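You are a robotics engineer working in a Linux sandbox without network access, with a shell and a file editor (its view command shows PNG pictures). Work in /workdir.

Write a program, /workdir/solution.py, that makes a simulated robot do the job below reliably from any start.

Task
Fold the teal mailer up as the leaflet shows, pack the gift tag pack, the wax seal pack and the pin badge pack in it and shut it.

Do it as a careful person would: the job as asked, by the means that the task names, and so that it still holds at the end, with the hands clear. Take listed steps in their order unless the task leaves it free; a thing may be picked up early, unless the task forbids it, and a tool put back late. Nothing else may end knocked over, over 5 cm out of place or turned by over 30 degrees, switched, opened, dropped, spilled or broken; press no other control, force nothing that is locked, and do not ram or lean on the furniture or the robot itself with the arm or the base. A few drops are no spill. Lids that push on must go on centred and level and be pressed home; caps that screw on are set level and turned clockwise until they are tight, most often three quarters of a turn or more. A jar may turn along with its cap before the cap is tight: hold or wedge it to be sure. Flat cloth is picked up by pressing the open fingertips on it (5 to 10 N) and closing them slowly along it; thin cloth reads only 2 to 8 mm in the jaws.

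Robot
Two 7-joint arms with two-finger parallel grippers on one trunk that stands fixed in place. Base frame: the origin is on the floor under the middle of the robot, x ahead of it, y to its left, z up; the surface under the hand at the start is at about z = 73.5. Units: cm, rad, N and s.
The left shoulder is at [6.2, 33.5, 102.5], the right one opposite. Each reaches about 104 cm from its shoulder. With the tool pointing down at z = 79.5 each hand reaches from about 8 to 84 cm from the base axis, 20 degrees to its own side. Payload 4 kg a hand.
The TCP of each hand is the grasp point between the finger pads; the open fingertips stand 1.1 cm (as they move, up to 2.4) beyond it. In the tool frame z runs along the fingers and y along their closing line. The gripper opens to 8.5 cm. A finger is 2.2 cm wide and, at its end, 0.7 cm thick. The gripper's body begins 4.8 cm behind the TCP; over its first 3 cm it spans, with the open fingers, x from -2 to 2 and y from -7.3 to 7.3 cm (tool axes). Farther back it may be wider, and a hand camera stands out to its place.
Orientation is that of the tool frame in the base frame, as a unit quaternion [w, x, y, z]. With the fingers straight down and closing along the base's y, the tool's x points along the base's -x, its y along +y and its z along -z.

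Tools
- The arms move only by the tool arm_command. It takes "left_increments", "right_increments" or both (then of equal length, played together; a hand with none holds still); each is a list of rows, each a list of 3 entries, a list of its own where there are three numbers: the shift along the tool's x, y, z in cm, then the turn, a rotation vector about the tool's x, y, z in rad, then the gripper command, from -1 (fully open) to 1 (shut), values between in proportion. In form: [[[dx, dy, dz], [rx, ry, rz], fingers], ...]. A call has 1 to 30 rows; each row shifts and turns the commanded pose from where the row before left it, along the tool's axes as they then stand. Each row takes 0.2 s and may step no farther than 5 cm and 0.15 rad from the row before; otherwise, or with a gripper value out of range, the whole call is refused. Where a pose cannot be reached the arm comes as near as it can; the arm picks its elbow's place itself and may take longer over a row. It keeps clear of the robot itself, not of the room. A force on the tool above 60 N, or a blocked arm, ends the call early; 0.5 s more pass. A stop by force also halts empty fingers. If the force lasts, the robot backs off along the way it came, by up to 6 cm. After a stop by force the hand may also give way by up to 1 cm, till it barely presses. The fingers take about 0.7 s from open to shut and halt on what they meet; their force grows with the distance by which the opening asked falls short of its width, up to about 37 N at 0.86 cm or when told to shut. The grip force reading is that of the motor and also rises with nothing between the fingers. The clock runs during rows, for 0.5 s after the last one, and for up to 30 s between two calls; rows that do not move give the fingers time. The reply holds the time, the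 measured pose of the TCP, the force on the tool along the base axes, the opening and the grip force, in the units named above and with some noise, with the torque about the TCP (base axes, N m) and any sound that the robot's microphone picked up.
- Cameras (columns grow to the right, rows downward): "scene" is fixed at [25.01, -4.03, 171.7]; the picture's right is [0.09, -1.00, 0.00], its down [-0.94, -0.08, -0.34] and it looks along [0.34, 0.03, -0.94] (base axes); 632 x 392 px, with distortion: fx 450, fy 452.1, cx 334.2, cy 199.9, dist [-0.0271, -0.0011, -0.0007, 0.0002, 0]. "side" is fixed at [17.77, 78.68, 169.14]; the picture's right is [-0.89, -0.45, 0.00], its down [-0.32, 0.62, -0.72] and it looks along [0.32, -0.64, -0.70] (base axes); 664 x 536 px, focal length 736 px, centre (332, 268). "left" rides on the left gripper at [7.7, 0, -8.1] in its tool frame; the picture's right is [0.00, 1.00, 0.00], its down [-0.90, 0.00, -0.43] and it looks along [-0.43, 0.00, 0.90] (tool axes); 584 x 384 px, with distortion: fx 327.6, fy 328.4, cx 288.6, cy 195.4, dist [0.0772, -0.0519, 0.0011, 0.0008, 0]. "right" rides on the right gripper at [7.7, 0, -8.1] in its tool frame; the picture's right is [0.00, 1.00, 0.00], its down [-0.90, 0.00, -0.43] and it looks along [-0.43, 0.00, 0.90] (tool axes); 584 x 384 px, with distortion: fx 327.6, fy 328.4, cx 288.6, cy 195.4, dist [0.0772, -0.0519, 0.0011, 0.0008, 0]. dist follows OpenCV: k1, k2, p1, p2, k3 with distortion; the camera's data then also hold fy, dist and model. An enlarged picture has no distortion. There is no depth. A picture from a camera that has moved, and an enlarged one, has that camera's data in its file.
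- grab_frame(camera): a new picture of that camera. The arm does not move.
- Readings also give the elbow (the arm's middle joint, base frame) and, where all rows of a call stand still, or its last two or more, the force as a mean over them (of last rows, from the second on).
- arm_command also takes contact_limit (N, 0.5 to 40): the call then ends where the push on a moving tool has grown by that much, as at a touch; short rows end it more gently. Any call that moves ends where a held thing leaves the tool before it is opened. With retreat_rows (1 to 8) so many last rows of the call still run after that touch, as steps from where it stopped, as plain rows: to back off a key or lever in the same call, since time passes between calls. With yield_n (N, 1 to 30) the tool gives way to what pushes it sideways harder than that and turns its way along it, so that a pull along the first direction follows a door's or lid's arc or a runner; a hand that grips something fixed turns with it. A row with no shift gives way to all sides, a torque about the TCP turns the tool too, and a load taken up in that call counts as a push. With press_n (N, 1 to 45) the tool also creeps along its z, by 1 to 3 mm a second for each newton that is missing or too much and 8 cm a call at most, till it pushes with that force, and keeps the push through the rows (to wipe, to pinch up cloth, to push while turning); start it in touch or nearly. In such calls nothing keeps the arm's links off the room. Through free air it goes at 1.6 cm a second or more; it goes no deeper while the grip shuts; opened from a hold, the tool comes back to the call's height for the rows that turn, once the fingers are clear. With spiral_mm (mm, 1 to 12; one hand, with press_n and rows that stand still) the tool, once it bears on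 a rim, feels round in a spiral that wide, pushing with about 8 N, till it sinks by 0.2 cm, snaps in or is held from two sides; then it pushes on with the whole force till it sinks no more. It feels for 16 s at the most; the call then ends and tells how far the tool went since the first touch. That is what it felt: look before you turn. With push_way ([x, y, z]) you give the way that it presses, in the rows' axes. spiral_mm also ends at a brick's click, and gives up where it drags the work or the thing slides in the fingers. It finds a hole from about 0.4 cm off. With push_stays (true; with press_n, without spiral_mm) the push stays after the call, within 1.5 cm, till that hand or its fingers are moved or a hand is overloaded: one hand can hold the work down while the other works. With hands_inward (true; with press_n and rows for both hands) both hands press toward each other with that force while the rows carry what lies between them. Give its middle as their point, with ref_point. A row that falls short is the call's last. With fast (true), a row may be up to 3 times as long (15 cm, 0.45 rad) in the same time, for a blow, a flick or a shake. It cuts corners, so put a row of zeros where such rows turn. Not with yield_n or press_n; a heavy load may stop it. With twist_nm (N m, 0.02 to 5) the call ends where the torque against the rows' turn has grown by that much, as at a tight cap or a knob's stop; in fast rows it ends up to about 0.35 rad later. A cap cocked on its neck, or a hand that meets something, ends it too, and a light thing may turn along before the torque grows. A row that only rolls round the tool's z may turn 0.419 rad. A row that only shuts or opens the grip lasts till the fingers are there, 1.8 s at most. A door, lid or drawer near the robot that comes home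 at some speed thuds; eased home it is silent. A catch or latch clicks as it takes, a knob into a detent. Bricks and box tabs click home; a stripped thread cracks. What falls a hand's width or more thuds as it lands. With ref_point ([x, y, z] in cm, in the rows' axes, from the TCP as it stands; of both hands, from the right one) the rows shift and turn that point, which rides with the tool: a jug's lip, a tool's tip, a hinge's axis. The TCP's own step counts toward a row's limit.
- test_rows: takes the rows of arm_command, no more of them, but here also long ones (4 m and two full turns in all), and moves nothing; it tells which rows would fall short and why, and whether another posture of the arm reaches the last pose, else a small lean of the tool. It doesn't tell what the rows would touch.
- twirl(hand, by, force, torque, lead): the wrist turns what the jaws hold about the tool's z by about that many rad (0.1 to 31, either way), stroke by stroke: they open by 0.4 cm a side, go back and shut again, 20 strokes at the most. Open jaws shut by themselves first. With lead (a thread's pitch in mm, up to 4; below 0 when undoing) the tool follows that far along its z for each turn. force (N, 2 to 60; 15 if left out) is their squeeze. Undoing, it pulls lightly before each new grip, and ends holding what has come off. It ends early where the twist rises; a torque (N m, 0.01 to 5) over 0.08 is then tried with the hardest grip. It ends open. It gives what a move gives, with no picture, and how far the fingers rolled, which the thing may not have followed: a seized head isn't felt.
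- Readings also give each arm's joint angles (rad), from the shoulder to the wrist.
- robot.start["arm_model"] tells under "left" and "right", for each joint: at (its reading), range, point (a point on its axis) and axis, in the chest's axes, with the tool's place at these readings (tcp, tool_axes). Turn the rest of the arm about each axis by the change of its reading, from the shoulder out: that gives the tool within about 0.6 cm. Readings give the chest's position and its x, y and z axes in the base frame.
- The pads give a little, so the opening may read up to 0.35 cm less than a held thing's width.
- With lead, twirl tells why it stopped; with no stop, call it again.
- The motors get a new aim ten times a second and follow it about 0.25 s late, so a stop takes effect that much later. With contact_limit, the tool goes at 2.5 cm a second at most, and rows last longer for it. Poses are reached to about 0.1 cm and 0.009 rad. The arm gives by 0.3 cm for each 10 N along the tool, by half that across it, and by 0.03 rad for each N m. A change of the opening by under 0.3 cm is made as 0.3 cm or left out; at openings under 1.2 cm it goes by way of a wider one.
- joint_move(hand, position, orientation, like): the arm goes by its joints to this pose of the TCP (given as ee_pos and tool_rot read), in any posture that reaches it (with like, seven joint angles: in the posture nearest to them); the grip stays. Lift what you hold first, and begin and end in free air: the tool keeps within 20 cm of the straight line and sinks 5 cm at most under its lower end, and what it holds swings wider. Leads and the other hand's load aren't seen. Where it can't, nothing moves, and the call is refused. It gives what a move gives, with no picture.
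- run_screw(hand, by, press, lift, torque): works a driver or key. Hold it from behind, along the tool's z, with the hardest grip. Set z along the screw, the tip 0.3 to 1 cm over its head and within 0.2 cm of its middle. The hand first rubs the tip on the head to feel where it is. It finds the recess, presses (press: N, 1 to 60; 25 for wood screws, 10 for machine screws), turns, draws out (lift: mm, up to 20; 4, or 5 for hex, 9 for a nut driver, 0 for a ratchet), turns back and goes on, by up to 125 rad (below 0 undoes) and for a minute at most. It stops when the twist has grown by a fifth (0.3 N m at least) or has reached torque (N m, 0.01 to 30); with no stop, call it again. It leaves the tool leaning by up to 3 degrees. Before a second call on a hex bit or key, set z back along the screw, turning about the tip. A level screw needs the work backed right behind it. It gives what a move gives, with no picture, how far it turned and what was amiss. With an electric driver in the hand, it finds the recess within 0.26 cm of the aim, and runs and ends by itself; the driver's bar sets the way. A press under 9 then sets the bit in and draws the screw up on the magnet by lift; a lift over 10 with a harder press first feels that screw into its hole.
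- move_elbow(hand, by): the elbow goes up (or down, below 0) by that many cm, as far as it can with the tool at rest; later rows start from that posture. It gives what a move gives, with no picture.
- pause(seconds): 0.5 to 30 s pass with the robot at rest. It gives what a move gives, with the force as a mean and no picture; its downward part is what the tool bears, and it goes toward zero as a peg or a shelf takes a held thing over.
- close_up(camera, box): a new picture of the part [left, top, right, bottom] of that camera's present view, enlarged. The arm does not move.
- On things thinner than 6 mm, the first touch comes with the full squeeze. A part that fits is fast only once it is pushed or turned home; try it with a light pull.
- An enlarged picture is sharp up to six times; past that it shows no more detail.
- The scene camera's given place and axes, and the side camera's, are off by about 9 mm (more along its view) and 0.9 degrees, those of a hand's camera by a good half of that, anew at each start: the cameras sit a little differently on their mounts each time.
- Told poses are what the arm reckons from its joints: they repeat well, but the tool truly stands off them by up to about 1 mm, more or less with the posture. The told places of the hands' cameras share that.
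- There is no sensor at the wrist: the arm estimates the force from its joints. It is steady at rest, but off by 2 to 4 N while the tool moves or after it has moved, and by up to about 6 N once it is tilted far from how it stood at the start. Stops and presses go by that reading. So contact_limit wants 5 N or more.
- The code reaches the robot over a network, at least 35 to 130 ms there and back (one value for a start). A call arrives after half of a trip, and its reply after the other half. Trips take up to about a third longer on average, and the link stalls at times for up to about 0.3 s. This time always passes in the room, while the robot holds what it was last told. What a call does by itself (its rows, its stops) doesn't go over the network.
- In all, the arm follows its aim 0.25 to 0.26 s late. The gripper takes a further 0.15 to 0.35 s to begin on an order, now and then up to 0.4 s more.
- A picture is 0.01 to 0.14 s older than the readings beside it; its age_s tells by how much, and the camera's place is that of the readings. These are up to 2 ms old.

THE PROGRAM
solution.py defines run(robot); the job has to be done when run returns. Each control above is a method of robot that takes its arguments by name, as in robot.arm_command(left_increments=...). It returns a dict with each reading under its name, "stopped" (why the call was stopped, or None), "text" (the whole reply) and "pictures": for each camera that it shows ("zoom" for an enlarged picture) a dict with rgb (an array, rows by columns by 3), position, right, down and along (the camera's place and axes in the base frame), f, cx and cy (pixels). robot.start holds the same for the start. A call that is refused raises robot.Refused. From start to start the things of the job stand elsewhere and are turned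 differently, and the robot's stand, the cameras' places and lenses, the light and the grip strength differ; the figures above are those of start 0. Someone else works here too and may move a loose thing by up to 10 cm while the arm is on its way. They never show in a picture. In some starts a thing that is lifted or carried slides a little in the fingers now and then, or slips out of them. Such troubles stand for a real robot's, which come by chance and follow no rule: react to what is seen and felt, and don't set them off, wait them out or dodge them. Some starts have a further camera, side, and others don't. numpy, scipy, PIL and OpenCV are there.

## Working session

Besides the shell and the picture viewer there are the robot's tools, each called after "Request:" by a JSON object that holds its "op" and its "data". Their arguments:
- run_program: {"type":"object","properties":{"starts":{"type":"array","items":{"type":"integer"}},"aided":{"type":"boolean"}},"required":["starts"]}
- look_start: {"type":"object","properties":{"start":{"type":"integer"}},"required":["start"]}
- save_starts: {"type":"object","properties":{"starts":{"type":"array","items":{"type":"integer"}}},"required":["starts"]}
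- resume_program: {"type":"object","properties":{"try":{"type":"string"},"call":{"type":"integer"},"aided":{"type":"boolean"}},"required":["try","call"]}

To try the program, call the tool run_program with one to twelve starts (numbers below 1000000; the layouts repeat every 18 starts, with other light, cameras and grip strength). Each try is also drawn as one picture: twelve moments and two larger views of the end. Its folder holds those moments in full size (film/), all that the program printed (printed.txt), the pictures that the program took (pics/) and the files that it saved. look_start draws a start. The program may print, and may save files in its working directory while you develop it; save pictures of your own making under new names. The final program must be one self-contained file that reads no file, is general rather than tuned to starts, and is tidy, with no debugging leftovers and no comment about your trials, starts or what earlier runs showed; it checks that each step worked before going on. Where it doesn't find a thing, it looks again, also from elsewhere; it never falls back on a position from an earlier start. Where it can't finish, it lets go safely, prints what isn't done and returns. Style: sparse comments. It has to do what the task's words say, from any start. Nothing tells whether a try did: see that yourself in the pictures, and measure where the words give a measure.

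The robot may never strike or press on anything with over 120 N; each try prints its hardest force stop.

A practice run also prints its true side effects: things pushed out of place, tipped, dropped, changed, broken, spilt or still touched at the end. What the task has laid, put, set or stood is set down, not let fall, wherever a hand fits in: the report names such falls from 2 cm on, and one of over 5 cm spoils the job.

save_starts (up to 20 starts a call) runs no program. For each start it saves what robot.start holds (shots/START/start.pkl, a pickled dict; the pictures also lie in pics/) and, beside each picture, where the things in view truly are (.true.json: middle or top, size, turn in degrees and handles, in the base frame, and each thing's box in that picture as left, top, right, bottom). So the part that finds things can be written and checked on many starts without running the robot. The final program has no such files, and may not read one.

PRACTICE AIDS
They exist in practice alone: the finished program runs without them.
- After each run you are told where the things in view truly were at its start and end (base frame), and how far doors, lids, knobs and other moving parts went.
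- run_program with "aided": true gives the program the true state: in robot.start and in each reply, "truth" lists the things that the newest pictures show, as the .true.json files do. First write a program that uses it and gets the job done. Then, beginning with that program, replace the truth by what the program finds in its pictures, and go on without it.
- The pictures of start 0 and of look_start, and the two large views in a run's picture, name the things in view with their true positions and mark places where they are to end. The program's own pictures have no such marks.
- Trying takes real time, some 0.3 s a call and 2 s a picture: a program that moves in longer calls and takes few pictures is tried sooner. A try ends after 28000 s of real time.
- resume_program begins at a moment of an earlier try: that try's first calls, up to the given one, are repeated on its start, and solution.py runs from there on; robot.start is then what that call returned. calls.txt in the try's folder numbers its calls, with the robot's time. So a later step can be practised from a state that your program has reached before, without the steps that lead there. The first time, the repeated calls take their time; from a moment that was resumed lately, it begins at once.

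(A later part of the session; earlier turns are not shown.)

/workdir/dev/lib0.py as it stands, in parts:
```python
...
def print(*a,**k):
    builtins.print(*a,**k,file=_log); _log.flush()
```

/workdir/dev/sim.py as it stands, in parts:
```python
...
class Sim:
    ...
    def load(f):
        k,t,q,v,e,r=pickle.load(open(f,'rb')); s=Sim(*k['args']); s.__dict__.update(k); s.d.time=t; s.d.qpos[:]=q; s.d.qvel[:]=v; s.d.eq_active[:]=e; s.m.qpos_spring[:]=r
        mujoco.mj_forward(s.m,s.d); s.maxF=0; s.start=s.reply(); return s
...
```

```bash
cd /workdir; cat dev/sim.py; cat dev/t1.py; cat L; cat mont.py
```

```text
"""My own stand-in for the robot and the mailer, for designing motions."""
import numpy as np, mujoco, cv2, copy, pickle
from scipy.spatial.transform import Rotation as Rot
A=np.array
Z0=73.5
def mir(p): return [(x,-y) for x,y in p]
def fx(p): return [(-x,y) for x,y in p]
EAR=[(6.22,9.0),(6.22,14.0),(6.6,14.4),(10.4,14.4),(11.7,12.0),(11.92,9.0)]
WING=[(12.4,8.2),(12.45,9.0),(12.85,10.0),(13.55,11.0),(14.7,12.0),(16.15,13.0),(17.1,13.55),(20.85,13.55),(22.8,8.2)]
def rect(x0,x1,y0,y1): return [(x0,y0),(x1,y0),(x1,y1),(x0,y1)]
PAN={'base':(None,None,None,[rect(-5.9,5.9,-9.33,9.33)],0)}
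PAN['front wall']=('base',(-5.9,0),(0,1,0),[rect(-12.12,-5.9,-9,9)],18)
PAN['back wall']=('base',(5.9,0),(0,-1,0),[rect(5.9,12.21,-9,9)],18)
PAN['lid']=('back wall',(12.21,0),(0,-1,0),[rect(12.21,23.5,-8.2,8.2)],16.4)
t=[(23.5,7.72),(26.8,7.72),(28,7.4),(28.8,6.6),(29.1,5.4)]
PAN['tuck flap']=('lid',(23.5,0),(0,-1,0),[t+mir(t)[::-1]],15.4)
for n,s in(('left',1),('right',-1)):
    m=(lambda p:p) if s>0 else mir
    ax=(s,0,0)
    PAN[n+' front ear']=('front wall',(-9.12,9*s),ax,[m(fx(EAR))],5.7)
    PAN[n+' back ear']=('back wall',(9.12,9*s),ax,[m(EAR)],5.7)
    PAN[n+' lid wing']=('lid',(17.77,8.2*s),ax,[m(WING)],10.4)
    PAN[n+' outer wall']=('base',(0,9.33*s),ax,[m([(-5.85,9.33),(-6,10),(-6,15.62),(6,15.62),(6,10),(5.85,9.33)])],11.8)
    PAN[n+' wall top']=(n+' outer wall',(0,15.62*s),ax,[m(rect(-5.58,5.58,15.62,16.31))],11.2)
    PAN[n+' inner wall']=(n+' wall top',(0,16.31*s),ax,[m([(-5.55,16.31),(-5.28,22.27),(5.28,22.27),(5.55,16.31)])],11.2)
PACKS={'gift tag pack':(8.8,5.2),'wax seal pack':(7,4.8),'pin badge pack':(7.8,4.4)}
def V(a): return ' '.join(f'{x/100:.6f}' for x in np.ravel(a))
def build(box,packs,mu_f,mu_c,mu_t,kk):
    meshes=[]
    def mesh(pts):
        meshes.append(f'<mesh name="m{len(meshes)}" vertex="{V(pts)}"/>'); return f'm{len(meshes)-1}'
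    def body(n):
        par,piv,ax,polys,L=PAN[n]; piv=A(piv or (0,0))
        if par is None:
            s=f'<body name="{n}" pos="{V([box[0],box[1],Z0+.15])}" euler="0 0 {np.radians(box[2])}"><freejoint name="base"/>'
        else:
            pp=A(PAN[par][1] or (0,0)); k=kk*L*0.573
            s=f'<body name="{n}" pos="{V([*(piv-pp),0])}"><joint name="{n}" axis="{ax[0]} {ax[1]} 0" range="-0.2 2.97" stiffness="{k}" damping="{k*0.02}" armature="2e-5" frictionloss="{k*0.02}" solreflimit="0.004 1"/>'
        for p in polys:
            q=A(p)-piv; pts=[(x,y,z) for x,y in q for z in(-.15,.15)]
            s+=f'<geom type="mesh" mesh="{mesh(pts)}" density="170" friction="{mu_c}" rgba=".25 .6 .58 1"/>'
        if 'inner' in n:
            sg=1 if 'left' in n else -1
            s+=f'<site name="{n}" pos="{V([0,sg*6.1,0])}"/>'
            for x in(-3,3): s+=f'<geom type="box" pos="{V([x,sg*6.03,0])}" size="{V([1.05,.09,.15])}" density="170" friction="{mu_c}" rgba="1 1 1 1"/>'
        if par is None:
            for nn,sg in(('left',1),('right',-1)): s+=f'<site name="{nn} slot" pos="{V([0,sg*8.64,.19])}"/>'
        for c in PAN:
            if PAN[c][0]==n: s+=body(c)
        return s+'</body>'
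    def hand(h):
        G='class="g"'
        s=f'<body name="{h}" pos="0 {1 if h=="left" else -1} 2" gravcomp="1"><freejoint name="{h}"/><inertial pos="0 0 0" mass="2" diaginertia=".02 .02 .02"/>'
        s+=f'<geom {G} type="mesh" mesh="{mesh([(x,y*k,z) for x in(-1.25,1.25) for k in(1,-1) for y,z in((1.5,-4.9),(4.3,-8.3),(3.75,-10.5))])}"/>'
        s+=f'<geom {G} type="cylinder" pos="{V([0,0,-12.6])}" size="{V([3.75,2.6])}"/>'
        s+=f'<geom {G} type="cylinder" pos="{V([0,0,-24])}" size="{V([4.3,9])}" rgba=".8 .8 .8 1"/>'
        s+=f'<geom {G} type="box" pos="{V([5.3,0,-16.5])}" size="{V([2.2,4.6,1.8])}" rgba=".8 .8 .8 1"/>'
        s+=f'<geom {G} type="box" pos="{V([-4.3,0,-10.4])}" size="{V([1.2,1.8,2.1])}"/>'
        s+=f'<geom {G} type="box" pos="{V([8.5,0,-9.8])}" euler="0 -0.445 0" size="{V([1.8,1.8,1.7])}"/>'
        for i in(0,1):
            f=f'{h}{i}'; I='<inertial pos="0 0 0" mass=".01" diaginertia="1e-5 1e-5 1e-5"/>'
            def cap(a,b,w,r):
                d=A(b)-a; n=A([-d[1],d[0]])/np.linalg.norm(d); e=d/np.linalg.norm(d)
                P=[A(a)+r*n,A(a)-r*n,A(b)+r*n,A(b)-r*n,A(a)-.8*r*e+.5*r*n,A(a)-.8*r*e-.5*r*n,A(b)+.8*r*e+.5*r*n,A(b)+.8*r*e-.5*r*n]
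                return f'<geom {G} type="mesh" mesh="{mesh([(x,*p) for p in P for x in(-w,w)])}"/>'
            s+=f'<body euler="0 0 {i*np.pi}" gravcomp="1"><body name="{f}s" pos="{V([0,1.32,-7.77])}" gravcomp="1"><joint name="{f}s" class="f"/>{I}{cap((0,0),(3.7,4.4),1.7,.6)}'
            s+=f'<body name="{f}f" pos="{V([0,3.7,4.4])}" gravcomp="1"><joint name="{f}f" class="f"/>{I}'
            pad=[(x*k,y,z) for k in(1,-1) for y in(-.75,-.1) for x,z in((1.1,.7),(1.1,4.1),(.98,4.36),(.72,4.47))]
            s+=f'<geom {G} name="{f}pad" type="mesh" mesh="{mesh(pad)}" friction="{mu_f}" rgba=".55 .55 .55 1"/>'
            fo=[(x,y,z) for x in(-.7,.7) for y,z in((-.1,3.82),(.3,3.82),(.52,3.35),(2.35,-.4),(2.2,-1.1),(1.6,-1.2),(-.5,-.2),(-.5,.4))]
            s+=f'<geom {G} type="mesh" mesh="{mesh(fo)}"/></body></body>'
            s+=f'<body name="{f}d" pos="{V([0,3.06,-8.37])}" gravcomp="1"><joint name="{f}d" class="f"/>{I}{cap((0,0),(3.15,-.41),.5,.6)}{cap((3.15,-.41),(3.76,4.35),1.3,.55)}</body></body>'
        return s+'</body>'
    wb=body('base')+hand('left')+hand('right')
    col={'g':'.95 .5 .7','w':'.8 .15 .15','p':'.9 .8 .1'}
    for n,(x,y,a) in packs.items():
        wb+=f'<body name="{n}" pos="{V([x,y,Z0+.8])}" euler="0 0 {np.radians(a)}"><freejoint name="{n}"/><geom type="box" size="{V([PACKS[n][0]/2,PACKS[n][1]/2,.8])}" mass=".03" friction="{mu_c}" rgba="{col[n[0]]} 1"/></body>'
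    eq=''.join(f'<joint joint1="{h}{i}{k}" joint2="{h}0s" polycoef="0 {c} 0 0 0" solref=".004 1" solimp=".99 .999 .001"/>' for h in('left','right') for i,k,c in((0,'f',-1),(0,'d',1),(1,'s',1),(1,'f',-1),(1,'d',1)))
    eq+=''.join(f'<connect name="{n} latch" site1="{n} inner wall" site2="{n} slot" active="false" solref=".01 1"/>' for n in('left','right'))
    return f'''<mujoco><compiler angle="radian"/><option timestep="0.002" integrator="implicitfast" cone="elliptic" impratio="10"><flag multiccd="enable"/></option>
<default><geom solref="0.004 1" solimp=".98 .995 .001" contype="1" conaffinity="7"/><default class="g"><geom priority="1" friction=".6" rgba=".2 .2 .2 1" contype="2" conaffinity="1" mass="0"/></default><default class="f"><joint axis="1 0 0" armature=".002" damping=".02"/></default></default>
<asset>{''.join(meshes)}</asset><worldbody><geom name="table" type="plane" pos="0 0 {Z0/100}" size="2 2 .1" friction="{mu_t}" rgba=".87 .73 .5 1"/>{wb}</worldbody><equality>{eq}</equality></mujoco>'''
def w2q(w): return np.arctan2(3.7,4.4)-np.arcsin(np.clip((3.7-(8.54-w)/2)/5.749,-1,1))
def q2w(q): return 8.54-2*(3.7-5.749*np.sin(np.arctan2(3.7,4.4)-q))
H=('left','right')
class Refused(Exception): pass
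class Sim:
    Refused=Refused
    def __init__(s,box=(54,0,0),packs={},mu_f=.9,mu_c=.4,mu_t=.3,kk=.017,frac=.55,seed=0,err=0.):
        s.args=(box,packs,mu_f,mu_c,mu_t,kk)
        s.m=m=mujoco.MjModel.from_xml_string(build(*s.args)); s.d=d=mujoco.MjData(m); s.frac=frac
        s.rng=np.random.default_rng(seed); s.off={h:s.rng.normal(0,err,3) for h in H}
        s.J=[n for n in PAN if PAN[n][0]]; s.ja=A([m.joint(n).qposadr[0] for n in s.J])
        s.lo=np.zeros(len(s.J)); s.peak=np.zeros(len(s.J))
        s.cmd={};s.aim={};s.w={};s.wa={};s.F={};s.stay={h:None for h in H}; s.hist=[]; s.maxF=0; s.frames=[]; s.every=None; s.sounds=[]; s.trace=[]
        for h,y in(('left',20),('right',-25)):
            s.cmd[h]=[A([50.,y,103]),np.diag([-1.,1,-1])]; s.aim[h]=copy.deepcopy(s.cmd[h]); s.w[h]=s.wa[h]=8.5; s.F[h]=np.zeros(3)
            a=m.joint(h).qposadr[0]; d.qpos[a:a+7]=[*s.cmd[h][0]/100,0,0,1,0]
        s.wq={h:[8.5]*12 for h in H}
        s.ix={h:(m.body(h).id,m.joint(h).qposadr[0],m.joint(h).dofadr[0],m.joint(h+'0s').qposadr[0],m.joint(h+'0s').dofadr[0]) for h in H}
        mujoco.mj_forward(m,d); s.tick(5); s.start=s.reply()
    def pose(s,h):
        b=s.ix[h][0]; return s.d.xpos[b]*100-s.off[h],s.d.xmat[b].reshape(3,3).copy()
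    def tick(s,n=1):
        m,d=s.m,s.d
        for _ in range(n):   # 20 ms
            tq={}
            for h in H:
                c,a=s.cmd[h],s.aim[h]
                if s.stay[h]: s.creep(h,*s.stay[h])
                a[0]=a[0]+(c[0]-a[0])*.14; a[1]=a[1]@Rot.from_rotvec(Rot.from_matrix(a[1].T@c[1]).as_rotvec()*.14).as_matrix()
                s.wq[h].append(s.w[h]); w=s.wq[h].pop(0); s.wa[h]+=np.clip(w-s.wa[h],-.25,.25)
                q=np.zeros(4); mujoco.mju_mat2Quat(q,a[1].ravel()); tq[h]=((a[0]+s.off[h])/100,q,w2q(s.wa[h]-(.3 if s.wa[h]<.05 else 0)),np.clip(q2w(d.qpos[s.ix[h][3]])-w,0,.86))
            e=np.zeros(3)
            for k in range(10):
                for h in H:
                    b,qa,da,ga,gd=s.ix[h]; p,q,g,short=tq[h]
                    dp=p-d.qpos[qa:qa+3]; z=s.aim[h][1][:,2]
                    F=5500*dp-2200*z*(z@dp); d.qfrc_applied[da:da+3]=F-170*d.qvel[da:da+3]
                    mujoco.mju_subQuat(e,q,d.qpos[qa+3:qa+7]); d.qfrc_applied[da+3:da+6]=33*e-1.4*d.qvel[da+3:da+6]
                    lim=(18+22*short)*.11
                    d.qfrc_applied[gd]=min(max(200*(g-d.qpos[ga])-1.5*d.qvel[gd],-lim),lim)
                mujoco.mj_step(m,d)
            mujoco.mj_rnePostConstraint(m,d)
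            for h in H:
                b=s.ix[h][0]; f=d.cfrc_ext[b:b+9,3:].sum(0); s.F[h]+=(f-s.F[h])*.3; s.maxF=max(s.maxF,np.linalg.norm(s.F[h]))
            q=d.qpos[s.ja]; r=m.qpos_spring[s.ja]; y=np.radians(14.5)
            s.peak=np.maximum(s.peak,q)
            up=s.frac*(q-y); r=np.maximum(r,up)
            top=s.frac*np.maximum(s.peak-y,0); r=np.minimum(r,np.maximum(top-s.frac*(top-q-y*.7),up))
            m.qpos_spring[s.ja]=r
            for n in H:
                i=m.equality(n+' latch').id
                if not d.eq_active[i]:
                    v=d.body('base').xmat.reshape(3,3).T@(d.site(n+' inner wall').xpos-d.site(n+' slot').xpos)*100
                    if abs(v[1])<.15 and v[2]<.1: d.eq_active[i]=1; s.sounds.append('click')
            if s.every and d.time>=s.nxt: s.nxt=d.time+s.every; s.frames.append((d.time,d.qpos.copy()))
            if round(d.time*50)%10==0: s.trace.append((d.time,{h:(*s.pose(h),s.width(h)) for h in H}))
    def film(s,every): s.every=every; s.nxt=0; s.frames=[]
    def creep(s,h,n,way):
        s.cmd[h][0]=s.cmd[h][0]+way*np.clip((n+s.F[h]@way)*.15,-2,2)*.02
    def width(s,h): return q2w(s.d.qpos[s.ix[h][3]])
    def ang(s): return {n:round(float(np.degrees(s.d.qpos[a])),1) for n,a in zip(s.J,s.ja)}
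    def truth(s):
        out=[]
        for n in ['base']+list(s.args[1]):
            b=s.d.body(n); M=b.xmat.reshape(3,3); yaw=np.degrees(np.arctan2(M[1,0],M[0,0]))
            out.append(dict(name='teal mailer' if n=='base' else n,centre=np.round(b.xpos*100,1).tolist(),yaw=round(yaw-(90 if n=='base' else 0),0),tilt=round(np.degrees(np.arccos(min(M[2,2],1))))))
        for n,a in s.ang().items(): out.append(dict(name='teal mailer '+n,now=a,pivot=np.round(s.d.body(n).xpos*100,1).tolist()))
        return out
    def reply(s,stopped=None):
        r=dict(stopped=stopped,t=round(s.d.time,1),pictures={},truth=s.truth(),text=' '.join(s.sounds)); s.sounds=[]
        for h in H:
            p,M=s.pose(h); q=Rot.from_matrix(M).as_quat()
            r.update({h+'_ee_pos':np.round(p,2).tolist(),h+'_tool_rot':[q[3],*q[:3]],h+'_force':np.round(s.F[h],1).tolist(),h+'_width':round(max(s.width(h),0),2),h+'_gripper_force':0})
        return r
    def arm_command(s,left_increments=None,right_increments=None,contact_limit=None,press_n=None,push_stays=False,push_way=None,**k):
        R={h:r for h,r in zip(H,(left_increments,right_increments)) if r}; n=len(next(iter(R.values())))
        assert n<=30 and all(len(r)==n for r in R.values())
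        for h,rows in R.items():
            s.stay[h]=None
            for r in rows:
                if np.linalg.norm(r[0])>5.001 or (np.linalg.norm(r[1])>.1501 and (np.hypot(*r[1][:2])>1e-4 or abs(r[1][2])>.419)): raise Refused(f'row too long {r}')
        F0={h:s.F[h].copy() for h in R}; way={h:s.cmd[h][1]@A(push_way or [0,0,1.]) for h in R}; stop=None
        for i in range(n):
            N=10 if not contact_limit else int(max(10,max(np.linalg.norm(R[h][i][0]) for h in R)/2.5*50))
            st={h:(s.cmd[h][1]@A(R[h][i][0])/N,Rot.from_rotvec(A(R[h][i][1])/N).as_matrix()) for h in R}
            for h in R: s.w[h]=(1-R[h][i][2])*4.25
            for j in range(N):
                for h in R:
                    s.cmd[h]=[s.cmd[h][0]+st[h][0],s.cmd[h][1]@st[h][1]]
                    if press_n: s.creep(h,press_n,way[h])
                s.tick()
                for h in R:
                    if np.linalg.norm(s.F[h])>60: stop='force above 60 N'
                    if contact_limit and np.linalg.norm(s.F[h]-F0[h])>contact_limit: stop='the force on the tool changed by as much as was asked'
                if stop: break
            if stop:
                for h in R: s.cmd[h]=list(s.pose(h))
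                break
        if press_n and not stop:
            for h in R: s.stay[h]=(press_n,way[h])
        s.tick(25)
        if not push_stays:
            for h in R: s.stay[h]=None
        r=s.reply(stop); s.tick(4); return r
    def joint_move(s,hand,position,orientation,like=None):
        p0,M0=s.cmd[hand]; q=orientation; M=Rot.from_quat([*q[1:],q[0]]).as_matrix(); rv=Rot.from_matrix(M0.T@M).as_rotvec(); s.stay[hand]=None
        for f in np.linspace(0,1,100): s.cmd[hand]=[p0+(A(position)-p0)*f,M0@Rot.from_rotvec(rv*f).as_matrix()]; s.tick()
        s.tick(25); return s.reply()
    def pause(s,seconds): s.tick(int(seconds*50)); return s.reply()
    def grab_frame(s,camera): return dict(pictures={camera:dict(rgb=np.zeros((4,4,3),'u1'))},truth=s.truth())
    def close_up(s,camera,box): return s.grab_frame('zoom')
    def save(s,f):
        d=s.d; pickle.dump(({k:v for k,v in s.__dict__.items() if k not in('m','d','frames')},d.time,d.qpos.copy(),d.qvel.copy(),d.eq_active.copy(),s.m.qpos_spring.copy()),open(f,'wb'))
    @staticmethod
    def load(f):
        k,t,q,v,e,r=pickle.load(open(f,'rb')); s=Sim(*k['args']); s.__dict__.update(k); s.d.time=t; s.d.qpos[:]=q; s.d.qvel[:]=v; s.d.eq_active[:]=e; s.m.qpos_spring[:]=r
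        mujoco.mj_forward(s.m,s.d); s.maxF=0; s.start=s.reply(); return s
    def faces(s):
        if hasattr(s,'_fc'): return s._fc
        from scipy.spatial import ConvexHull
        m=s.m; out=[]
        for g in range(1,m.ngeom):
            z=m.geom_size[g]
            if m.geom_type[g]==7: i=m.geom_dataid[g]; v=m.mesh_vert[m.mesh_vertadr[i]:m.mesh_vertadr[i]+m.mesh_vertnum[i]].astype(float)
            elif m.geom_type[g]==6: v=A([(a,b,c) for a in(-1,1) for b in(-1,1) for c in(-1,1)])*z
            else: v=A([(z[0]*np.cos(a),z[0]*np.sin(a),c*z[1]) for a in np.arange(12)*np.pi/6 for c in(-1,1)])
            h=ConvexHull(v); fs=[]
            for e in np.unique(np.round(h.equations,4),axis=0):
                P=v[abs(v@e[:3]+e[3])<1.2e-4]
                if len(P)>2: fs.append((e[:3],P))
            out.append((g,fs))
        s._fc=out; return out
    def render(s,eye,at,f=700,size=(400,300),qpos=None,up=(0,0,1)):
        m=s.m; d=s.d
        if qpos is not None: d=mujoco.MjData(m); d.qpos[:]=qpos; mujoco.mj_kinematics(m,d)
        eye=A(eye,float); z=A(at)-eye; z/=np.linalg.norm(z); x=np.cross(z,up); x/=np.linalg.norm(x); C=A([x,np.cross(z,x),z]); W,Hh=size
        im=np.zeros((Hh,W,3),'u1'); im[:]=(222,190,135); zb=np.zeros((Hh,W),'f4'); L=A([-.35,.45,.82])
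        for g,fs in s.faces():
            M=d.geom_xmat[g].reshape(3,3); o=d.geom_xpos[g]*100
            for n,P in fs:
                nw=M@n; Q=(P@M.T*100+o-eye)@C.T; nc=C@nw; k=nc@Q[0]
                if k>=0 or Q[:,2].min()<1: continue
                uv=Q[:,:2]/Q[:,2:]*f+(W/2,Hh/2); a=np.maximum(np.floor(uv.min(0)).astype(int),0); b=np.minimum(np.ceil(uv.max(0)).astype(int)+1,size)
                if (b<=a).any(): continue
                mk=np.zeros((b[1]-a[1],b[0]-a[0]),'u1'); hull=cv2.convexHull(np.round((uv-a)*16).astype('i4'))
                cv2.fillConvexPoly(mk,hull,2,8,4); cv2.polylines(mk,[hull],True,1,1,8,4)
                iz=(nc[0]*(np.arange(a[0],b[0])-W/2)[None]/f+nc[1]*(np.arange(a[1],b[1])-Hh/2)[:,None]/f+nc[2])/k
                iz=np.clip(iz,1/Q[:,2].max(),1/Q[:,2].min()); Zb=zb[a[1]:b[1],a[0]:b[0]]; w=(mk>0)&(iz>Zb); Zb[w]=iz[w]
                c=m.geom_rgba[g,:3]*255*(.72+.38*(nw@L)); im[a[1]:b[1],a[0]:b[0]][w]=np.clip(c[None]*np.where(mk[w]==1,.65,1)[:,None],0,255)
        return im
    def sheet(s,name,views=((-45,-25,35),),n=12,cols=4,t0=0,t1=1e9,f=620,at=(0,0,6),size=(400,300)):
        fr=[x for x in s.frames if t0<=x[0]<=t1]; fr=[fr[i] for i in np.unique(np.linspace(0,len(fr)-1,n).astype(int))]; ims=[]
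        b=s.args[0]; M=Rot.from_euler('z',b[2],degrees=True).as_matrix(); o=A([b[0],b[1],Z0])
        for t,q in fr:
            for v in views:
                im=s.render(o+M@(A(v)+at),o+M@A(at),f,size,q); cv2.putText(im,f'{t:.1f}',(3,14),0,.5,(200,0,0)); ims.append(im)
        while len(ims)%cols: ims.append(ims[0]*0)
        cv2.imwrite(name,np.vstack([np.hstack(ims[i:i+cols]) for i in range(0,len(ims),cols)])[...,::-1])
import sys,time,os; sys.path.insert(0,'/workdir/dev'); os.chdir('/tmp')
from sim import Sim
exec(open('/workdir/dev/lib0.py').read().split('import builtins')[0])
s=Sim((56.6,-6.4,-2)); s.film(.25); t=time.time()
b=Bot(s); B=truebox(b); ML=MR=DOWN
b.go(left=[B.T([0,2,15],ML,8.5),B.T([0,2,0.4],ML,8.5)],right=[B.T([1.5,-24.5,15],MR),B.T([1.5,-24.0,0.3],MR)],v=5)
b.go(left=[(None,)]*2,press_n=20,push_stays=True); b.st('press')
e=-22.27-0.65; pre,slope,h=.35,.25,3
b.go(right=[B.T([0,e-0.4,0.0],MR),B.T([0,e+pre,0.0],MR)],v=1); b.st('pre'); b.ang()
b.go(right=[B.T([0,e+pre+slope*h,h],MR)],v=3); b.st('up',['right']); b.ang()
b.go(right=[B.T([0,e+pre+2.0,6],MR)],v=3); b.st('up',['right']); b.ang()
b.go(right=[B.T([0,e-2,6],MR)]); b.ang('rel')
print(time.time()-t); s.sheet('/workdir/v/a.png',n=4,t0=3,at=(0,-8,8)); print(time.time()-t)
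#!/bin/bash
date; d=$(ls -d /workdir/runs/*/ | tail -1); echo $d; cat $d/log.txt
import sys
from PIL import Image, ImageDraw
# usage: mont.py out cols width files...
out,cols,w=sys.argv[1],int(sys.argv[2]),int(sys.argv[3])
fs=sys.argv[4:]
ims=[]
for f in fs:
    im=Image.open(f.rstrip('@')).convert('RGB')
    if f.endswith('@'): im=im.rotate(180)
    im=im.resize((w,int(im.height*w/im.width)),Image.LANCZOS)
    ImageDraw.Draw(im).text((3,3),f.split('/')[-1],fill=(255,255,0),stroke_width=1,stroke_fill=(0,0,0))
    ims.append(im)
h=max(i.height for i in ims)
W=Image.new('RGB',(w*cols,h*((len(ims)+cols-1)//cols)))
for i,im in enumerate(ims): W.paste(im,((i%cols)*w,(i//cols)*h))
W.save(out)
```

View /workdir/start0/pics/000_scene.png

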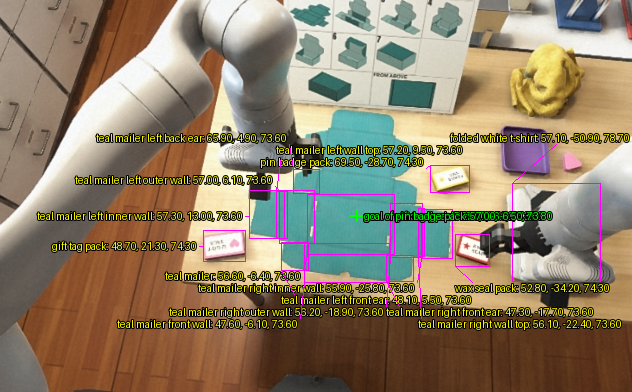

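View /workdir/start0/pics/000_side.png

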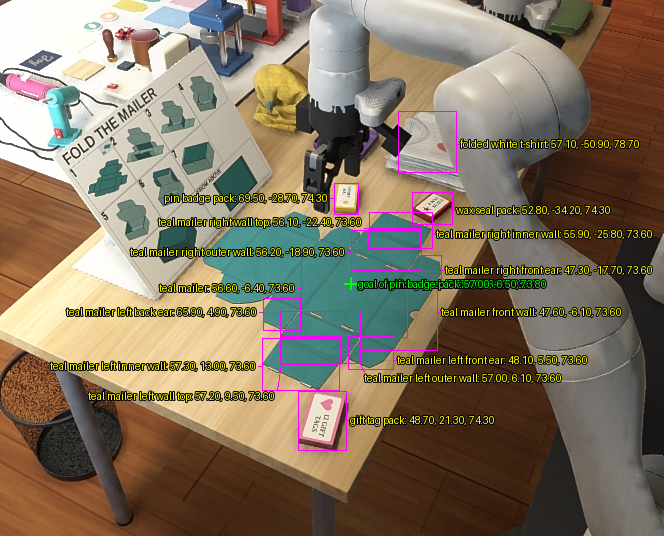

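```bash
cd /workdir; python -c "
import pickle,numpy as np,json
for i in (0,5):
    s=pickle.load(open(f'shots/{i}/start.pkl','rb'))
    print({k:v for k,v in s.items() if k not in('pictures','text','arm_model')})
    if i==0: print(json.dumps(s['arm_model']))
for i in range(18):
    s=pickle.load(open(f'shots/{i}/start.pkl','rb'))
    import glob
    th={}
    for f in glob.glob(f'shots/{i}/pics/*.true.json'):
        j=json.load(open(f)); j=j if isinstance(j,list) else j.get('things',j)
        for t in j: th[t['name']]=t
    m=th['teal mailer']; a=np.radians(m['yaw']+90); R=np.array([[np.cos(a),np.sin(a)],[-np.sin(a),np.cos(a)]]); o=np.array(m['centre'][:2])
    print(i,m['centre'],round((m['yaw']+90+180)%360-180),s['chest position'],' '.join(f\"{k[:9]}:{np.round(R@(np.array((t.get('centre') or t.get('top') or t.get('middle'))[:2])-o)).astype(int).tolist()}\" for k,t in sorted(th.items()) if 'mailer' not in k and 'goal' not in k and (t.get('centre') or t.get('top') or t.get('middle'))))
" | cut -c1-2500; grep -h "14[0-9]" runs/0*/log.txt runs/0*/printed.txt 2>/dev/null | grep "fw" | head -20
```

```text
{'stopped': None, 't': 0.0, 'left_ee_pos': [53.9, 6.82, 107.42], 'left_tool_rot': [0.0, 0.0, 1.0, 0.001], 'left_force': [0.0, 0.0, 0.0], 'left_torque': [0.0, 0.0, 0.0], 'left_width': 8.53, 'left_gripper_force': 0.0, 'left_joint angles': [0.323, 0.614, -0.387, 0.951, 0.222, 1.611, 2.506], 'left_elbow': [29.0, 25.91, 137.01], 'right_ee_pos': [44.14, -31.69, 105.03], 'right_tool_rot': [0.0, 0.0, 1.0, 0.0], 'right_force': [0.0, 0.0, 0.0], 'right_torque': [0.0, 0.0, 0.0], 'right_width': 8.53, 'right_gripper_force': 0.1, 'right_joint angles': [-0.88, 0.653, -1.588, 1.613, 0.654, 1.548, 2.412], 'right_elbow': [21.09, -53.1, 136.3], 'chest position': [-0.0, 0.0, 102.5], 'chest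 axes': [[1.0, 0.0004, 0.0], [-0.0004, 1.0, 0.0], [0.0, 0.0, 1.0]]}
{"left": {"at": [0.32254, 0.61488, -0.38799, 0.95138, 0.22183, 1.61076, 2.50699], "range": [[-3.05433, 3.05433], [-2.19911, 2.19911], [-3.05433, 3.05433], [0.03491, 2.53073], [-3.05433, 3.05433], [-2.04204, 2.04204], [-3.05433, 3.05433]], "point": [[6.0, 33.0, -12.84], [6.17, 33.51, 0.0], [17.88, 30.27, 17.19], [29.02, 25.92, 34.51], [45.4, 13.06, 35.47], [53.91, 6.76, 35.89], [53.91, 6.77, 19.14]], "axis": [[0.0, 0.0, -1.0], [0.3169, 0.9485, 0.0], [0.5471, -0.1828, 0.8169], [0.5864, 0.78, -0.2182], [0.804, -0.5934, 0.0394], [0.5938, 0.8046, 0.0016], [0.0006, 0.0016, -1.0]], "slides": [false, false, false, false, false, false, false], "tcp": [53.91, 6.8, 4.94], "tool_axes": [[-1.0, 0.0011, -0.0006], [0.0011, 1.0, 0.0016], [0.0006, 0.0016, -1.0]]}, "right": {"at": [-0.88, 0.65293, -1.5886, 1.61234, 0.65363, 1.54863, 2.4117], "range": [[-3.05433, 3.05433], [-2.19911, 2.19911], [-3.05433, 3.05433], [0.03491, 2.53073], [-3.05433, 3.05433], [-2.04204, 2.04204], [-3.05433, 3.05433]], "point": [[6.0, -33.0, -12.84], [5.59, -33.34, 0.0], [13.24, -43.6, 16.71], [21.05, -53.07, 33.81], [36.24, -38.79, 33.73], [44.12, -31.71, 33.5], [44.12, -31.7, 16.75]], "axis": [[0.0, 0.0, 1.0], [0.7708, 0.6371, 0.0], [-0.3871, 0.4683, -0.7943], [-0.5197, 0.6007, 0.6075], [-0.7449, -0.6669, 0.0222], [-0.667, 0.745, -0.0006], [-0.0004, 0.0004, 1.0]], "slides": [false, false, false, false, false, false, false], "tcp": [44.12, -31.71, 2.55], "tool_axes": [[-1.0, -0.0003, -0.0004], [-0.0003, 1.0, -0.0004], [0.0004, -0.0004, -1.0]]}}
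{'stopped': None, 't': 0.0, 'left_ee_pos': [51.21, 18.14, 100.71], 'left_tool_rot': [0.0, 0.0, 1.0, 0.0], 'left_force': [0.0, 0.0, 0.0], 'left_torque': [0.0, 0.0, 0.0], 'left_width': 8.51, 'left_gripper_force': 0.0, 'left_joint angles': [-0.162, 0.55, -0.796, 1.415, 0.393, 1.339, 2.491], 'left_elbow': [27.22, 37.19, 138.58], 'right_ee_pos': [50.59, -19.9, 98.26], 'right_tool_rot': [0.0, 0.0, 1.0, 0.0], 'right_force': [0.0, 0.0, 0.0], 'right_torque': [0.0, 0.0, 0.0], 'right_width': 8.51, 'right_gripper_force': 0.1, 'right_joint angles': [-0.251, 0.572, -0.876, 1.508, 0.45, 1.274, 2.463], 'right_elbow': [27.49, -39.3, 138.09], 'chest position': [0.0, -0.0, 102.48], 'chest axes': [[1.0, 0.0, 0.0], [0.0, 1.0, 0.0], [0.0, 0.0, 1.0]]}
0 [56.6, -6.4, 73.6] -2 [-0.0, 0.0, 102.5] folded wh:[2, -44] gift tag :[-9, 27] pin badge:[14, -22] wax seal :[-3, -28]
1 [61.4, 2.6, 73.6] 25 [-0.01, -0.0, 102.47] gift tag :[6, 28] pin badge:[-3, -29] wax seal :[-22, -17]
2 [56.8, -8.2, 73.6] 35 [0.01, -0.01, 102.47] folded wh:[-27, -39] gift tag :[9, 26] pin badge:[1, -32] wax seal :[-8, -26]
3 [54.8, -1.0, 73.6] -1 [-0.0, 0.01, 102.47] folded wh:[3, -45] gift tag :[-9, 24] pin badge:[21, -22] wax seal :[-9, -23]
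4 [56.6, 4.8, 73.6] -16 [0.0, 0.0, 102.48] folded wh:[17, -37] gift tag :[-2, 33] pin badge:[36, -12] wax seal :[13, -20]
5 [54.4, 0.6, 73.6] -25 [0.0, -0.0, 102.48] gift tag :[-15, 23] pin badge:[35, -12] wax seal :[20, -19]
6 [56.0, 4.5, 73.6] 6 [-0.01, 0.0, 102.49] folded wh:[1, -46] gift tag :[13, 22] pin badge:[20, -20] wax seal :[6, -29]
7 [55.2, -11.8, 73.6] 13 [0.01, -0.0, 102.47] folded wh:[-6, -39] gift tag :[6, 32] pin badge:[19, -20] wax seal :[-14, -19]
8 [45.2, -2.8, 73.6] 5 [-0.0, -0.0, 102.49] folded wh:[3, -44] gift tag :[-2, 28] pin badge:[27, -19] wax seal :[15, -22]
9 [49.4, -8.1, 73.6] -5 [-0.01, 0.01, 102.47] folded wh:[12, -42] gift tag :[22, 23] pin badge:[30, -17] wax seal :[15, -23]
10 [49.5, -3.9, 73.6] 4 [0.01, -0.01, 102.49] folded wh:[0, -47] gift tag :[-7, 29] pin badge:[22, -25] wax seal :[-12, -25]
11 [56.9, -0.4, 73.6] -6 [-0.01, -0.01, 102.49] gift tag :[0, 30] pin badge:[24, -18] wax seal :[25, -26]
12 [59.0, -0.1, 73.6] -20 [-0.01, -0.0, 102.47] folded wh:[19, -42] gift tag :[9, 31] pin badge:[27, -16] wax seal :[15, -24]
13 [60.4, 0.7, 73.6] 10 [0.0, -0.02, 102.49] gift tag :[0, 29] pin badge:[20, -19] wax seal :[-11, -25]
14 [52.2, 2.9, 73.6] -20 [-0.0, -0.0, 102.5] folded wh:[22, -44] gift tag :[-14, 23] pin badge:[31, -15] wax seal :[10, -29]
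15 [45.5, -1.9, 73.6] -3 [0.01, -0.0, 102.5] folded wh:[9, -39] gift tag :[0, 31] pin badge:[12, -21] wax seal :[31, -14]
16 [60.3, 3.7, 73.6] -15 [0.0, 0.01, 102.49] folded wh:[15, -47] gift tag :[-14, 21] pin badge:[14, -25] wax seal :[5, -28]
17 [60.8, -2.0, 73.6] 33 [0.02, -0.0, 102.48] folded wh:[-26, -42] gift tag :[19, 18] pin badge:[-2, -34] wax seal :[-24, -24]
 | ([50.4, -7.1, 73.6], -86.0, 0) {'fw': 142.8, 'lfe': -14.7, 'rfe': -14.7}
```

```bash
cd /workdir; f=$(grep -l "142.8" runs/0*/log.txt); echo $f; cat $f | cut -c1-230 | tail -30; python mont.py v/m0.png 6 330 shots/{0..17}/pics/*scene.png
```

```text
runs/008_start0/log.txt
 | ([50.1, -7.0, 73.7], -87.0, 0) {'fw': 36.7}
rel t=18.9 | r p[ 37.24 -13.57  76.38] err[0.33 0.13 0.18] r0.7 F[-0.6 -0.4 -0.9] w0.0
rel | ([50.1, -7.0, 73.6], -87.0, 0) {'fw': 22.3}
45 t=20.7 | r p[ 39.31 -13.52  79.11] err[ 0.15  0.06 -0.  ] r0.5 F[-2.3 -0.5 -3.2] w0.0
 | ([50.2, -7.1, 73.7], -87.0, 1) {'bw': 0.6, 'fw': 51.2}
60 t=21.6 | r p[ 40.48 -13.44  79.95] err[0.18 0.08 0.02] r0.5 F[-3.1 -1.4 -3.1] w0.0
 | ([50.2, -7.1, 73.7], -86.0, 0) {'fw': 63.7}
rel t=22.8 | r p[ 38.63 -13.5   78.22] err[0.28 0.12 0.12] r0.6 F[-0.2 -0.6 -0.8] w0.0
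rel | ([50.2, -7.1, 73.6], -86.0, 0) {'fw': 43.1}
90 t=24.7 | r p[ 43.15 -13.32  80.81] err[0.15 0.06 0.14] r0.3 F[-3.3 -2.5 -0.7] w0.0
 | ([50.3, -7.1, 73.6], -86.0, 0) {'fw': 90.3}
rel t=26.2 | r p[ 39.41 -13.46  79.25] err[0.25 0.12 0.14] r0.6 F[-1.   1.3  0.6] w0.0
rel | ([50.3, -7.1, 73.6], -86.0, 0) {'fw': 52.7}
120 t=28.6 | r p[ 45.9  -13.1   80.42] err[0.19 0.14 0.35] r0.8 F[-4.8 -0.7  1.7] w0.0
 | ([50.4, -7.1, 73.6], -86.0, 0) {'fw': 118.8}
rel t=30.3 | r p[ 40.61 -13.44  80.09] err[0.31 0.08 0.16] r0.8 F[ 0.2 -1.2 -0.2] w0.0
rel | ([50.4, -7.1, 73.6], -86.0, 0) {'fw': 64.6}
wait | ([50.4, -7.1, 73.6], -86.0, 0) {'fw': 64.5}
150 t=36.4 | r p[ 47.66 -12.99  79.1 ] err[-0.01  0.15  0.78] r0.4 F[-8.5  0.4 13.1] w0.0
 | ([50.4, -7.1, 73.6], -86.0, 0) {'fw': 142.8, 'lfe': -14.7, 'rfe': -14.7}
rel t=38.6 | r p[ 41.39 -13.37  80.46] err[0.23 0.11 0.14] r0.6 F[-0.4 -0.1  0.5] w0.0
rel | ([50.4, -7.1, 73.6], -86.0, 0) {'fw': 72.3, 'lfe': -4.4, 'rfe': -4.4}
wait | ([50.4, -7.1, 73.6], -86.0, 0) {'fw': 72.1, 'lfe': -4.4, 'rfe': -4.4}
```

View /workdir/v/m0.png

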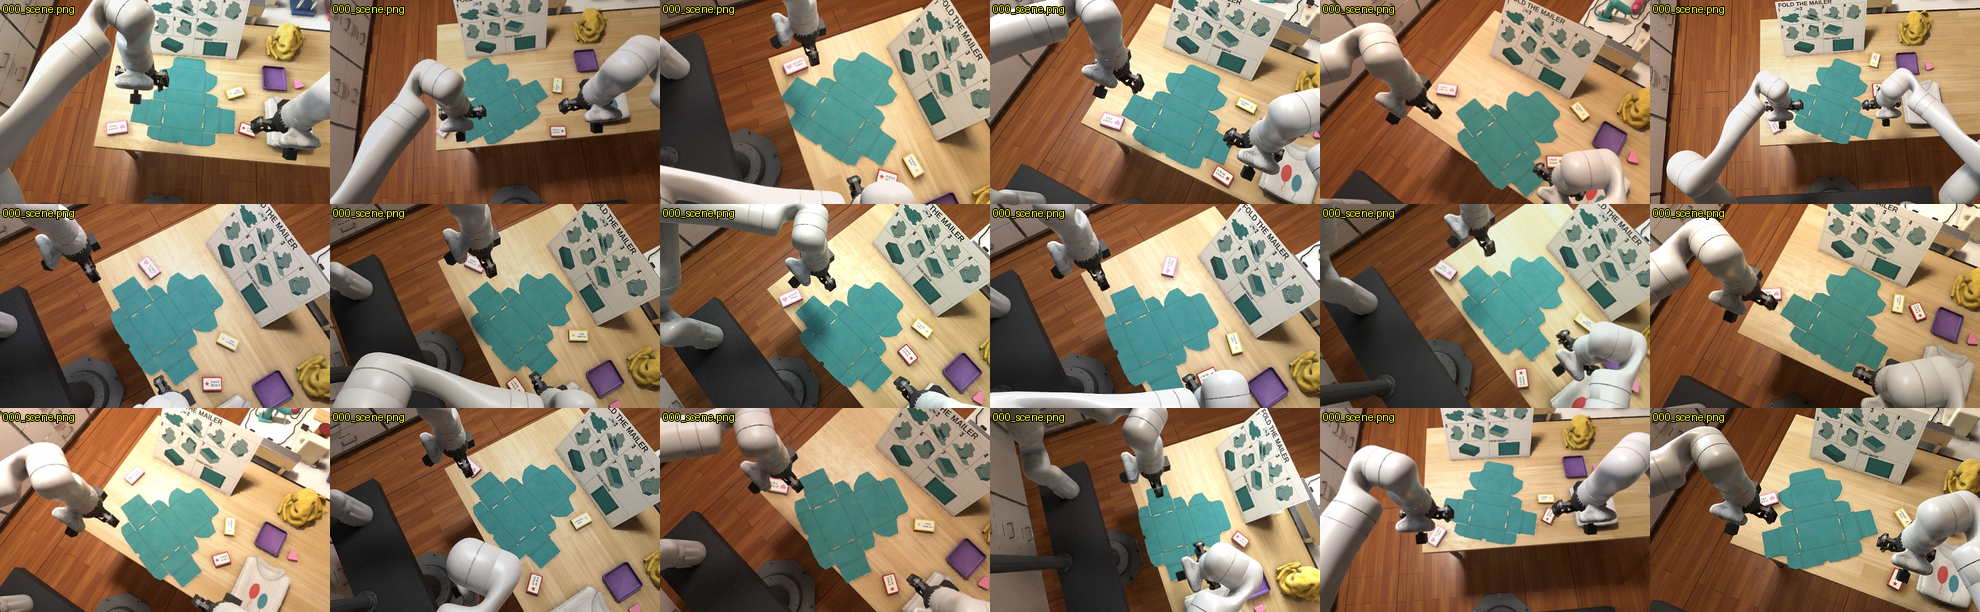

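```bash
cd /workdir; cat > dev/rect.py <<'E'
import pickle,numpy as np,cv2,sys
A=np.array
def proj(c,P):
    d=P-A(c['position']); x=d@A(c['right']); y=d@A(c['down']); z=d@A(c['along']); x=x/z; y=y/z
    if c.get('dist') is not None:
        k1,k2,p1,p2,k3=c['dist']; r=x*x+y*y; g=1+k1*r+k2*r*r+k3*r**3
        x,y=x*g+2*p1*x*y+p2*(r+2*x*x),y*g+p1*(r+2*y*y)+2*p2*x*y
    return x*c['f']+c['cx'],y*c.get('fy',c['f'])+c['cy']
def rect(c,x0=20,x1=105,y0=-60,y1=45,s=3.1,z=73.5):
    X,Y=np.meshgrid(np.arange(x1,x0,-1/s),np.arange(y1,y0,-1/s),indexing='ij')
    u,v=proj(c,np.stack([X,Y,X*0+z],-1)); im=cv2.remap(c['rgb'],u.astype('f4'),v.astype('f4'),cv2.INTER_LINEAR)
    for x in range(30,x1,10): cv2.line(im,(0,int((x1-x)*s)),(8,int((x1-x)*s)),(255,255,0)); cv2.putText(im,str(x),(9,int((x1-x)*s)+3),0,.3,(255,255,0))
    for y in range(-50,y1,10): cv2.line(im,(int((y1-y)*s),0),(int((y1-y)*s),8 if y else 25),(255,255,0))
    return im
if __name__=='__main__':
    ims=[]
    for i in range(18):
        s=pickle.load(open(f'shots/{i}/start.pkl','rb')); c=s['pictures']['scene']
        if i==0: print({k:v for k,v in c.items() if k!='rgb'})
        im=rect(c); cv2.putText(im,str(i),(40,30),0,.7,(255,0,0),2); ims.append(im)
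    cv2.imwrite('v/m0.png',np.vstack([np.hstack(ims[i:i+6]) for i in (0,6,12)])[...,::-1])
E
python dev/rect.py
```

```text
{'position': array([ 25.01,  -4.03, 171.7 ]), 'right': array([ 0.0855, -0.9963,  0.    ]), 'down': array([-0.9367, -0.0804, -0.3408]), 'along': array([ 0.3396,  0.0291, -0.9401]), 'f': 450.0, 'cx': 334.2, 'cy': 199.9, 'fy': 452.1, 'dist': array([-0.0271, -0.0011, -0.0007,  0.0002,  0.    ]), 'model': 'radial', 'age_s': 0.092}
```

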